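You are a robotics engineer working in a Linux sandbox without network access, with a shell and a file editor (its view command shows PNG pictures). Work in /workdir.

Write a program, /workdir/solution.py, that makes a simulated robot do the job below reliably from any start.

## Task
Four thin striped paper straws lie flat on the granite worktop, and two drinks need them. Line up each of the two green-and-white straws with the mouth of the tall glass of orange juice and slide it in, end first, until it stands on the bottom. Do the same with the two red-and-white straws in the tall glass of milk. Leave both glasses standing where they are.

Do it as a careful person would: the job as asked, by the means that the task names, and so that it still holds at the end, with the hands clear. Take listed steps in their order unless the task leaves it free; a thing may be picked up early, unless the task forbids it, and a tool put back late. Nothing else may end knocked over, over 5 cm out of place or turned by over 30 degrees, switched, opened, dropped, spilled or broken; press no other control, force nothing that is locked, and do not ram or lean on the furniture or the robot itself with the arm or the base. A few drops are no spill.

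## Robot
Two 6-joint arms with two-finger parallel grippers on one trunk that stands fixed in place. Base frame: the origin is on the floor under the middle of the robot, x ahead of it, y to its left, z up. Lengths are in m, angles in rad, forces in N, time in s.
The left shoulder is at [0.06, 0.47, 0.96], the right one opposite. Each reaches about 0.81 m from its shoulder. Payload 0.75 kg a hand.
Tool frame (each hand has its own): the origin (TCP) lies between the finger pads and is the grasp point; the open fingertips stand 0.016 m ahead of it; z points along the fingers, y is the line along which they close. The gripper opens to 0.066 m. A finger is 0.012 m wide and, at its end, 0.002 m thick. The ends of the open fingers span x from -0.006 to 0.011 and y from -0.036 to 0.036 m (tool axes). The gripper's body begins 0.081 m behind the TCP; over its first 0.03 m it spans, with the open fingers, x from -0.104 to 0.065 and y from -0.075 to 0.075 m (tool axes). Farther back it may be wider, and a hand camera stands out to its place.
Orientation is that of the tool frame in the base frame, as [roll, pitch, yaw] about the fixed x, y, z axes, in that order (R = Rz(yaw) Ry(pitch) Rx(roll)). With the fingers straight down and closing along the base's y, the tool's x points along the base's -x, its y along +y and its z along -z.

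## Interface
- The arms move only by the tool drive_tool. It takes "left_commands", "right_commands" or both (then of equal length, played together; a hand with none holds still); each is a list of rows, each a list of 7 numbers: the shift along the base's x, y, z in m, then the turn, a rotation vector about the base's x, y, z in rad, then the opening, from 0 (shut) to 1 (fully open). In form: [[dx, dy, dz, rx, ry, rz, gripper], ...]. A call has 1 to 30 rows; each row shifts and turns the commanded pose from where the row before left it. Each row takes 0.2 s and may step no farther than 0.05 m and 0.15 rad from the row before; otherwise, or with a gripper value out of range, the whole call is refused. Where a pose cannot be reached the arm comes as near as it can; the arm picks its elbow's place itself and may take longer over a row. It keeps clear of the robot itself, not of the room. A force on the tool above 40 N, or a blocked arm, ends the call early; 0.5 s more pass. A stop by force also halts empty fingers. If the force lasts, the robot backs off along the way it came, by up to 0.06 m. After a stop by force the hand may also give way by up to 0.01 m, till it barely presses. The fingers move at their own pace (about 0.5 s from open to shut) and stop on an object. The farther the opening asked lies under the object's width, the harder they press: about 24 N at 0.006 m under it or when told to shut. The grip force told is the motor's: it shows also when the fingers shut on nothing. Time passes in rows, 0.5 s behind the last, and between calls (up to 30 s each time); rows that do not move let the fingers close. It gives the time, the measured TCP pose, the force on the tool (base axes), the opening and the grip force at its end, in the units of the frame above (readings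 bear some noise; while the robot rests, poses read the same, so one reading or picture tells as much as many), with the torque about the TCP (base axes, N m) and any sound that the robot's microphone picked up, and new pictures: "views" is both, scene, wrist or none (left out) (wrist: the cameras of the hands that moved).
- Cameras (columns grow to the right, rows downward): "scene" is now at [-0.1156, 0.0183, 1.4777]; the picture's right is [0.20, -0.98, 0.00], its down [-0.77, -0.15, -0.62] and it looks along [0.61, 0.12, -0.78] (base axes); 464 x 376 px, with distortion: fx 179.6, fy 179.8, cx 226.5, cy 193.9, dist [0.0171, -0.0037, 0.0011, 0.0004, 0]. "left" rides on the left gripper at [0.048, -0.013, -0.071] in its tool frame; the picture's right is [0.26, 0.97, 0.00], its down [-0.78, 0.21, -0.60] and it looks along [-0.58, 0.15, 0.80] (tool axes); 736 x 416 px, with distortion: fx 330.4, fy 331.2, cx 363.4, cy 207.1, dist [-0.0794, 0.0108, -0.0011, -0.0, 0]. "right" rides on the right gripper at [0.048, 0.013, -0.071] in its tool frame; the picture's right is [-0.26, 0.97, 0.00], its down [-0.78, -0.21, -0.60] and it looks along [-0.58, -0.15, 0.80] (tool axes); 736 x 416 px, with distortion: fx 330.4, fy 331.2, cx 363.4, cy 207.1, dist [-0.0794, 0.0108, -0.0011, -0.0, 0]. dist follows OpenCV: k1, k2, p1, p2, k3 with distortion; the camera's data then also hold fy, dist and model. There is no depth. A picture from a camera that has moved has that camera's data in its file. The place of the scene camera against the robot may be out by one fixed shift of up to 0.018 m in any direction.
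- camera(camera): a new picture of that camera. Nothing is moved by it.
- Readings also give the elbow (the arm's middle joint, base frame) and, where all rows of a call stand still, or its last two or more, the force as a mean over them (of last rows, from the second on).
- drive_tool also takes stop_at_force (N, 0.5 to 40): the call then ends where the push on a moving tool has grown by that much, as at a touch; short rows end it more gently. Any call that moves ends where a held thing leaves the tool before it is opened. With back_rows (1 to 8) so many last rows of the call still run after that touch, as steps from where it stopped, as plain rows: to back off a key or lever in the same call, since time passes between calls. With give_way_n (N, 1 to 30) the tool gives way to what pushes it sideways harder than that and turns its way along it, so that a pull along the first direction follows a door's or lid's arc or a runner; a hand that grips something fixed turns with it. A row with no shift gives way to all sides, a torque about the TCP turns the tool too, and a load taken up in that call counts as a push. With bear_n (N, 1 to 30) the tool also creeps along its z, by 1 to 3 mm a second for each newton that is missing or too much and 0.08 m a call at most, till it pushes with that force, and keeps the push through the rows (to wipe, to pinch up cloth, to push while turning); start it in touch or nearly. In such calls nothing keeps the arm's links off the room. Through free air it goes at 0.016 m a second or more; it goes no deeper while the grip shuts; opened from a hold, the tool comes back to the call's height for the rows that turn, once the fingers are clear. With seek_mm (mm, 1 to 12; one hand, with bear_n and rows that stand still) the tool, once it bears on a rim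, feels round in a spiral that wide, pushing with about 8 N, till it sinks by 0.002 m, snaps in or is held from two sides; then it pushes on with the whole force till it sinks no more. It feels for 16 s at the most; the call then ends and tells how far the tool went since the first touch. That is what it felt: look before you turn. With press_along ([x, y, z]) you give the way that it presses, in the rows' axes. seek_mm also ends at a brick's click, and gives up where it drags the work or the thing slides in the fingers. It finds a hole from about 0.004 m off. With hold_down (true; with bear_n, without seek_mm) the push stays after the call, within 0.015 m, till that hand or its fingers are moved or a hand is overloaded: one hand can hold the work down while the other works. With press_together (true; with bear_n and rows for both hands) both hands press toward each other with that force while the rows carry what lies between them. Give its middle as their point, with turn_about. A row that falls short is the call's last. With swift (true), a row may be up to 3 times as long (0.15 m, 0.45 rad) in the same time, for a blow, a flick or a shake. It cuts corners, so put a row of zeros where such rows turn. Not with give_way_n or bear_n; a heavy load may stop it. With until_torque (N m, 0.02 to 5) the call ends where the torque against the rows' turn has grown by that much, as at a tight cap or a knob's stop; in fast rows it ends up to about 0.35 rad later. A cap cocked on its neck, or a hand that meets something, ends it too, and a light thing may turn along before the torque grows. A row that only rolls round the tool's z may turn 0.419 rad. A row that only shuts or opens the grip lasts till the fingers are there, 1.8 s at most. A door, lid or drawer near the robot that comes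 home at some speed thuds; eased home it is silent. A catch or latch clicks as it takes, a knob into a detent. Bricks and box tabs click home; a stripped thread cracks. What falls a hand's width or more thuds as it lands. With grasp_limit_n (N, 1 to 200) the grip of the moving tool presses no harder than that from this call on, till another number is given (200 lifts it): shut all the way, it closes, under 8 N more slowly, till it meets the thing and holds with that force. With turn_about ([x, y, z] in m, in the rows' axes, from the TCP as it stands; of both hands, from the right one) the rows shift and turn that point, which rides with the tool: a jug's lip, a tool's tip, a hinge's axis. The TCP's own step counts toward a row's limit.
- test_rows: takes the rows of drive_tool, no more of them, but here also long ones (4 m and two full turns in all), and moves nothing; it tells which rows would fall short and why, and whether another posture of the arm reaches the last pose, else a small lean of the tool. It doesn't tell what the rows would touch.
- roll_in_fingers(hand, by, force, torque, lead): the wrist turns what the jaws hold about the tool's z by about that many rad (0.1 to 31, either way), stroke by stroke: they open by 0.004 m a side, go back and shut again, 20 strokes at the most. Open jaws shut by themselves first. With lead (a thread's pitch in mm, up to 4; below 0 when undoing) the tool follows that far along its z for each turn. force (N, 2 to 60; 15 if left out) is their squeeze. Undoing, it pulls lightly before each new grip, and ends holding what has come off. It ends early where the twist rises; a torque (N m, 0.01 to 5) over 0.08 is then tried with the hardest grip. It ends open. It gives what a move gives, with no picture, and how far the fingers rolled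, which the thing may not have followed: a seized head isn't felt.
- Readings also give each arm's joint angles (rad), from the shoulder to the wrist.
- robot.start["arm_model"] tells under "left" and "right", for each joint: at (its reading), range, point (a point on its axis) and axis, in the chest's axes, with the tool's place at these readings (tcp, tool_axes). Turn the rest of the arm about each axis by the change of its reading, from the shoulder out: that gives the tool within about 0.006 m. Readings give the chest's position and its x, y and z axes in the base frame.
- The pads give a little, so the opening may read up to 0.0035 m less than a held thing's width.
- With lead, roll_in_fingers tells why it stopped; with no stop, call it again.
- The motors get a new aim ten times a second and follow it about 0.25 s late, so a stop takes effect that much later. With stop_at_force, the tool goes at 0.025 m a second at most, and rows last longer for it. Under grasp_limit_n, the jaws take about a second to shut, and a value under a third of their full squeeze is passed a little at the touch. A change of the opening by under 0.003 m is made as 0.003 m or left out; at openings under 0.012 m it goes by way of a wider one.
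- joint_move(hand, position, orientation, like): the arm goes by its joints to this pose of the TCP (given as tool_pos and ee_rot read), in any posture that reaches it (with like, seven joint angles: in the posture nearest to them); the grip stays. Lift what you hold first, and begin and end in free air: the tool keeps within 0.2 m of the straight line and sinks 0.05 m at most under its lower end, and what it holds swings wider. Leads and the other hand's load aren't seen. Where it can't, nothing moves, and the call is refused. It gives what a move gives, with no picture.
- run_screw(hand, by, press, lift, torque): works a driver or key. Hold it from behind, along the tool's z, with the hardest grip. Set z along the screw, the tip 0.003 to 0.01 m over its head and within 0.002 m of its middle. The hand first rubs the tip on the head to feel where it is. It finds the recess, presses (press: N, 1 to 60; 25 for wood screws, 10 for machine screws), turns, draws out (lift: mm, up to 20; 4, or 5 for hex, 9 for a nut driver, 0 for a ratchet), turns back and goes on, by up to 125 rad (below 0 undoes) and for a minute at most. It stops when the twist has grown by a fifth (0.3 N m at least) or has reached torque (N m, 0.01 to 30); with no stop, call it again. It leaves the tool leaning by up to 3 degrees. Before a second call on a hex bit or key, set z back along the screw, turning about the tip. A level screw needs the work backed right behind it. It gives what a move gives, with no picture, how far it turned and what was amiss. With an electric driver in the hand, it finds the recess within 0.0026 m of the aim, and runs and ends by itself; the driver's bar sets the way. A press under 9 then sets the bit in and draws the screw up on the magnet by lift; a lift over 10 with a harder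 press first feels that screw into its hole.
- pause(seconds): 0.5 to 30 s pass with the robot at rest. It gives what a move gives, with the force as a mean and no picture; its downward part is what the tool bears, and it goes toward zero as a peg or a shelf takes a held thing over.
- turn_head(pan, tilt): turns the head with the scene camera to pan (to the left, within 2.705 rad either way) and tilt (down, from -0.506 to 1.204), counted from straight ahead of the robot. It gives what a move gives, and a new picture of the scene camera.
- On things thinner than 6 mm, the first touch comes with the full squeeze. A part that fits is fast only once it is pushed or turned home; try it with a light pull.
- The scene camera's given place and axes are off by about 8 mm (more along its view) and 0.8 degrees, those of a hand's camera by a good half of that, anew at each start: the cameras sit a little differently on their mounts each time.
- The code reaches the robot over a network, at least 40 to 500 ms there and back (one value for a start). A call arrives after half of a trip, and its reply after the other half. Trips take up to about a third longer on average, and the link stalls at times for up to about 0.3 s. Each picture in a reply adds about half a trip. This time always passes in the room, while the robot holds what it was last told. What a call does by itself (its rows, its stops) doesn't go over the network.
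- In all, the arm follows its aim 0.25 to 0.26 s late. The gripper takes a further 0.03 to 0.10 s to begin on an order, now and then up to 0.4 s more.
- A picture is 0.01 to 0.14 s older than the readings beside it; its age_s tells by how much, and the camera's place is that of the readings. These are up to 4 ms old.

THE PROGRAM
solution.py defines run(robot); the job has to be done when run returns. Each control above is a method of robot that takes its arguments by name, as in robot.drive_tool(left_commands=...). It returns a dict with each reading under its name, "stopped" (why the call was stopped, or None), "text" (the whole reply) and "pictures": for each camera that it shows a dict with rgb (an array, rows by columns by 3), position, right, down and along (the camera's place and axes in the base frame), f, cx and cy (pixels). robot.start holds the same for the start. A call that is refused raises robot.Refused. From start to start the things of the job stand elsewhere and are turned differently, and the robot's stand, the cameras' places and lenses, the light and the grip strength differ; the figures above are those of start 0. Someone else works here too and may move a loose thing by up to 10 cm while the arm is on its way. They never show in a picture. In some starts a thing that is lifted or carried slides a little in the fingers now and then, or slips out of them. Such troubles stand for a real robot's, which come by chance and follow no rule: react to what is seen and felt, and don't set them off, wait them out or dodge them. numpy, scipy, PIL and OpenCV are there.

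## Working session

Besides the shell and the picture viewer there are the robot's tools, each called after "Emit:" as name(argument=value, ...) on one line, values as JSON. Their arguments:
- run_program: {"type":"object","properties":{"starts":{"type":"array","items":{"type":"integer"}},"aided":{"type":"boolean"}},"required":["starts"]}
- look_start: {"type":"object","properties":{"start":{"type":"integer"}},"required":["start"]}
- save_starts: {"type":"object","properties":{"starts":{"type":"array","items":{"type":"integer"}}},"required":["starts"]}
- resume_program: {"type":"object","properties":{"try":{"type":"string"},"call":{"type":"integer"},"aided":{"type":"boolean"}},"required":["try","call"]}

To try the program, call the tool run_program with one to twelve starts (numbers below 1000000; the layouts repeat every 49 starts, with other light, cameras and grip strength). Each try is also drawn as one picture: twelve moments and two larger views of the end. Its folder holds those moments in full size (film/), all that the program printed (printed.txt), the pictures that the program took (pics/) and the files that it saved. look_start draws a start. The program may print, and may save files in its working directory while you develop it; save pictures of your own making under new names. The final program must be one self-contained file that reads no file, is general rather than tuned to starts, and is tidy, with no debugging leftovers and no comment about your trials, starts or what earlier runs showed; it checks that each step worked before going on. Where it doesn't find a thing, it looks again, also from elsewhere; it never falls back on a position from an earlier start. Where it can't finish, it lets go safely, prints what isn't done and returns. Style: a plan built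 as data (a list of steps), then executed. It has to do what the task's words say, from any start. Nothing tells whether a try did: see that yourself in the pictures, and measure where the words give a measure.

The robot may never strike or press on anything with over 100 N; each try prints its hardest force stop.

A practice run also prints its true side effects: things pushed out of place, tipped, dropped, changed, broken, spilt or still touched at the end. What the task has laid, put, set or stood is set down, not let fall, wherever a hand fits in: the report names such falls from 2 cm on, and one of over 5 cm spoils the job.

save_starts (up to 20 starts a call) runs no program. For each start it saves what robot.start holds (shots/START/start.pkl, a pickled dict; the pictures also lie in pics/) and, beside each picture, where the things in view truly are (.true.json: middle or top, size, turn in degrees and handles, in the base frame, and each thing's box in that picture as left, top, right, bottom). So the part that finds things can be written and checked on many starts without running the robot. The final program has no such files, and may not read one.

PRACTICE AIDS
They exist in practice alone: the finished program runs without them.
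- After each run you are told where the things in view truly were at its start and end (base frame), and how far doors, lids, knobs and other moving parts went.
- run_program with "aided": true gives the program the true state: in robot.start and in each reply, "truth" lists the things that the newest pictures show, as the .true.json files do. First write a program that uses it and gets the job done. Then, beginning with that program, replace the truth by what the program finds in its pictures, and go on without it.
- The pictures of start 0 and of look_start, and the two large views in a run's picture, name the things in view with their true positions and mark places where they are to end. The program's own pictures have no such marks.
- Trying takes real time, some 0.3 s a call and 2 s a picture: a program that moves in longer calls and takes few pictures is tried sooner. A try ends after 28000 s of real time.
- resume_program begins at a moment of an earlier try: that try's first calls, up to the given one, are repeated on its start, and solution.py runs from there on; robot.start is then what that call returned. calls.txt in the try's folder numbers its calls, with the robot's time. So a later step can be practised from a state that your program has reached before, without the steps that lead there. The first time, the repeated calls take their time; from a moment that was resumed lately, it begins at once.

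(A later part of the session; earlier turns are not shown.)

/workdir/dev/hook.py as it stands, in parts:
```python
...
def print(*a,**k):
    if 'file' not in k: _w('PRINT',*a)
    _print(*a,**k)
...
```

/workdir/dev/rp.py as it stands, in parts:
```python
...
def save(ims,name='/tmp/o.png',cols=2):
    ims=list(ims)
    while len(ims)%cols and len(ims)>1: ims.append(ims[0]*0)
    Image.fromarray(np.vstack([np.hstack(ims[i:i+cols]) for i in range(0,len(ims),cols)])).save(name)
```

Emit:
resume_program(try="054_start448", call=230)

```text
start 448: the program ran to its end; ended at 357 s after 3 calls; force stops 1, the hardest at 40 N; side effects: none; picture: runs/057_start448/film.png
truly, at the start (base frame, m): paper straw middle [0.429, 0.18, 0.903], turned -178.0 degrees; glass top [0.588, 0.021, 0.914], turned -62.0 degrees; paper straw middle [0.358, 0.103, 0.903], turned 13.0 degrees; paper straw middle [0.387, -0.214, 0.903], turned -43.0 degrees; glass top [0.651, -0.082, 0.914], turned 148.0 degrees; paper straw middle [0.633, -0.241, 0.903], turned 81.0 degrees; tall glass middle [0.588, 0.021, 0.975], turned -62.0 degrees; top island storage unit drawer middle [0.502, -0.22, 0.78], slid to 0.0 (shut 0.0, open 0.475); tall glass middle [0.651, -0.082, 0.975], turned 148.0 degrees; dial middle [0.61, -0.43, 0.948], turned to 0.0 degrees (shut 0.0, open 355.0); kitchen timer middle [0.61, -0.43, 0.917], turned -80.0 degrees
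truly, at the end (base frame, m): paper straw middle [0.579, 0.008, 1.009], turned -90.0 degrees; glass top [0.588, 0.021, 0.914], turned -62.0 degrees; paper straw middle [0.605, 0.02, 1.011], turned -179.0 degrees; paper straw middle [0.66, -0.069, 1.01], turned -127.0 degrees; glass top [0.651, -0.082, 0.914], turned 148.0 degrees; paper straw middle [0.631, -0.241, 0.903], turned 79.0 degrees; kitchen timer middle [0.61, -0.43, 0.917], turned -80.0 degrees; dial middle [0.61, -0.43, 0.948], turned to 0.0 degrees (shut 0.0, open 355.0); top island storage unit drawer middle [0.502, -0.22, 0.78], slid to 0.0 (shut 0.0, open 0.475); kitchen scale middle [0.82, -0.38, 0.909], turned -94.0 degrees; tall glass middle [0.651, -0.082, 0.975], turned 148.0 degrees; second island storage unit drawer middle [0.502, -0.22, 0.636], slid to 0.0 (shut 0.0, open 0.475); teaspoon middle [0.88, -0.14, 0.907], turned -10.0 degrees; tall glass middle [0.588, 0.021, 0.975], turned -62.0 degrees; vegetable peeler middle [0.757, 0.06, 0.943], turned -150.0 degrees
truly, parts that move: top island storage unit drawer slides from 0 (shut) to 475 (open) mm: 0 at the start, 0 to 0 on the way, 0 at the end; dial turns from 0 (shut) to 355 (open) degrees: 0 at the start, 0 to 0 on the way, 0 at the end; kitchen scale tare button slides from 0 (shut) to 2 (open) mm: -0 at the start, -0 to -0 on the way, -0 at the end; right island crockery cupboard door turns from 0 (shut) to 108 (open) degrees: 0 at the start, 0 to 0 on the way, 0 at the end; second island storage unit drawer slides from 0 (shut) to 475 (open) mm: 0 at the start, 0 to 0 on the way, 0 at the end
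t: 355.3
left_tool_pos: [0.2301, 0.5025, 1.1964]
left_ee_rot: [3.135, 0.028, 3.141]
left_contact_force: [-0.7, -1.7, -2.7]
left_wrist_torque: [0.07, 0.01, 0.08]
left_opening: 0.0661
left_grasp_force: 0.0
left_joint angles: [-0.185, -0.511, 0.0, 1.578, -0.002, 2.047, -0.187]
left_elbow: [-0.0328, 0.452, 1.2509]
right_tool_pos: [0.615, -0.3183, 0.9211]
right_ee_rot: [-2.981, -0.054, -1.63]
right_contact_force: [-26.0, -9.2, -5.3]
right_wrist_torque: [0.16, -0.37, 0.04]
right_opening: 0.0084
right_grasp_force: 0.0
right_joint angles: [0.304, 0.759, 0.0, 0.876, -0.11, 1.377, -1.197]
right_elbow: [0.2981, -0.395, 1.1371]
right joints allow a turn about the tool's z of: [4.189, -1.745]
chest position: [0.0001, -0.0, 0.9599]
chest axes: [[1.0, 0.0, 0.0], [0.0, 1.0, 0.0], [0.0, 0.0, 1.0]]
head pan, tilt: [-0.082, 0.838]
stops so far: 1, the hardest at 40 N
stopped in row 5 (right hand): the force on the tool passed its limit at 40 N (the readings are from after the stop); the commanded pose is now the measured one
```

```bash
cd /workdir && cp dev/final_v3.py solution.py && md5sum solution.py runs/055_start460/solution.py && python3 - <<'E'
from PIL import Image
import glob
d=sorted(glob.glob('runs/*_start448'))[-1];print(d)
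ps=sorted(glob.glob(d+'/pics/*.png'))
sc=[p for p in ps if 'scene' in p][-1]; l=[p for p in ps if 'right' in p][-1]
a=Image.open(sc).convert('RGB').resize((928,752),Image.LANCZOS); b=Image.open(l).convert('RGB')
s=Image.new('RGB',(928+736,752)); s.paste(a,(0,0)); s.paste(b,(928,0)); s.save('/tmp/a.png')
E
```

```text
9c44579890ae770c3e00e4dec1eb7f5b  solution.py
9c44579890ae770c3e00e4dec1eb7f5b  runs/055_start460/solution.py
runs/057_start448
```

View /tmp/a.png

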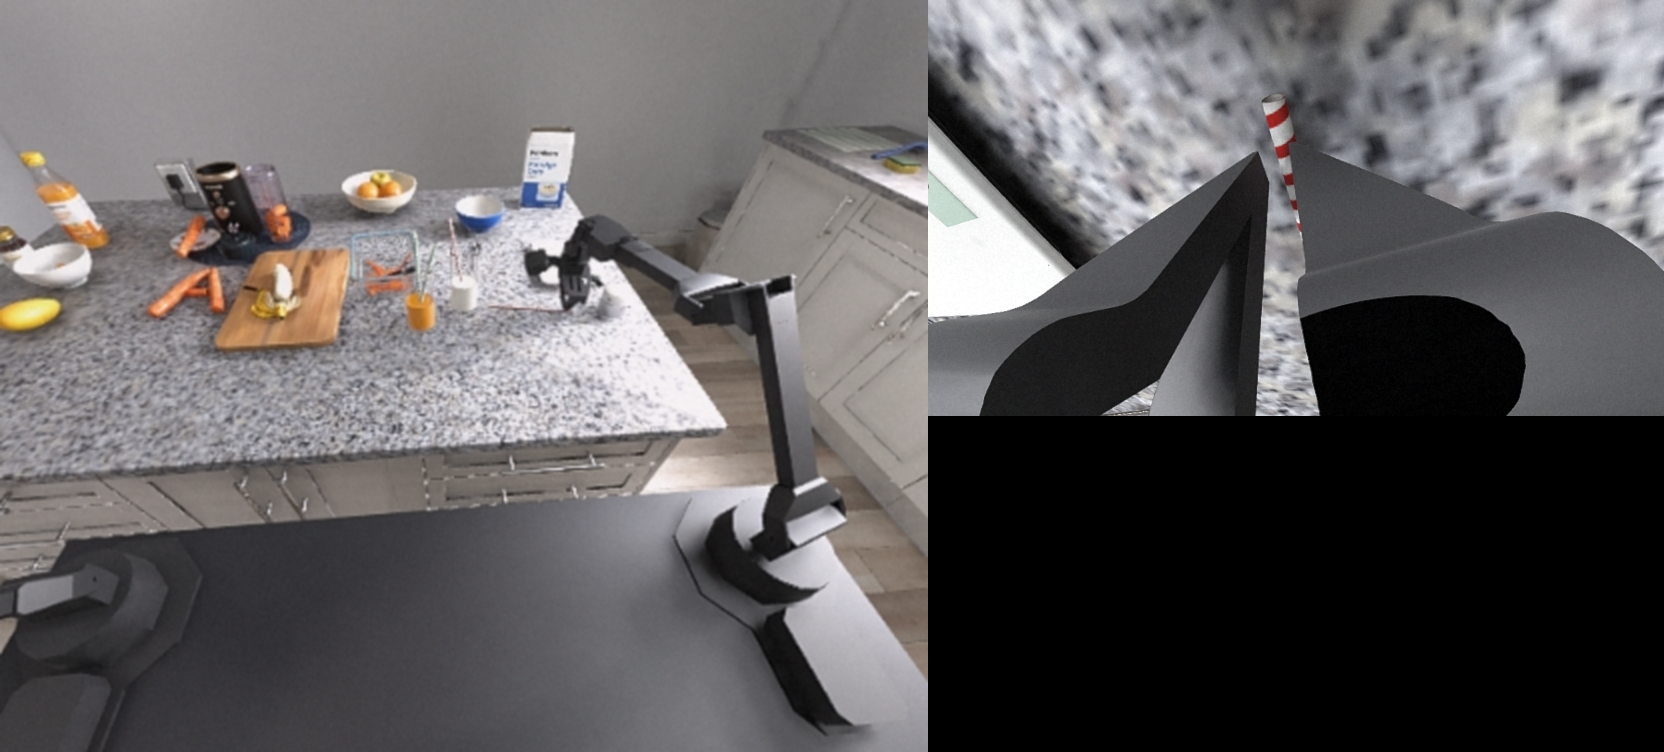

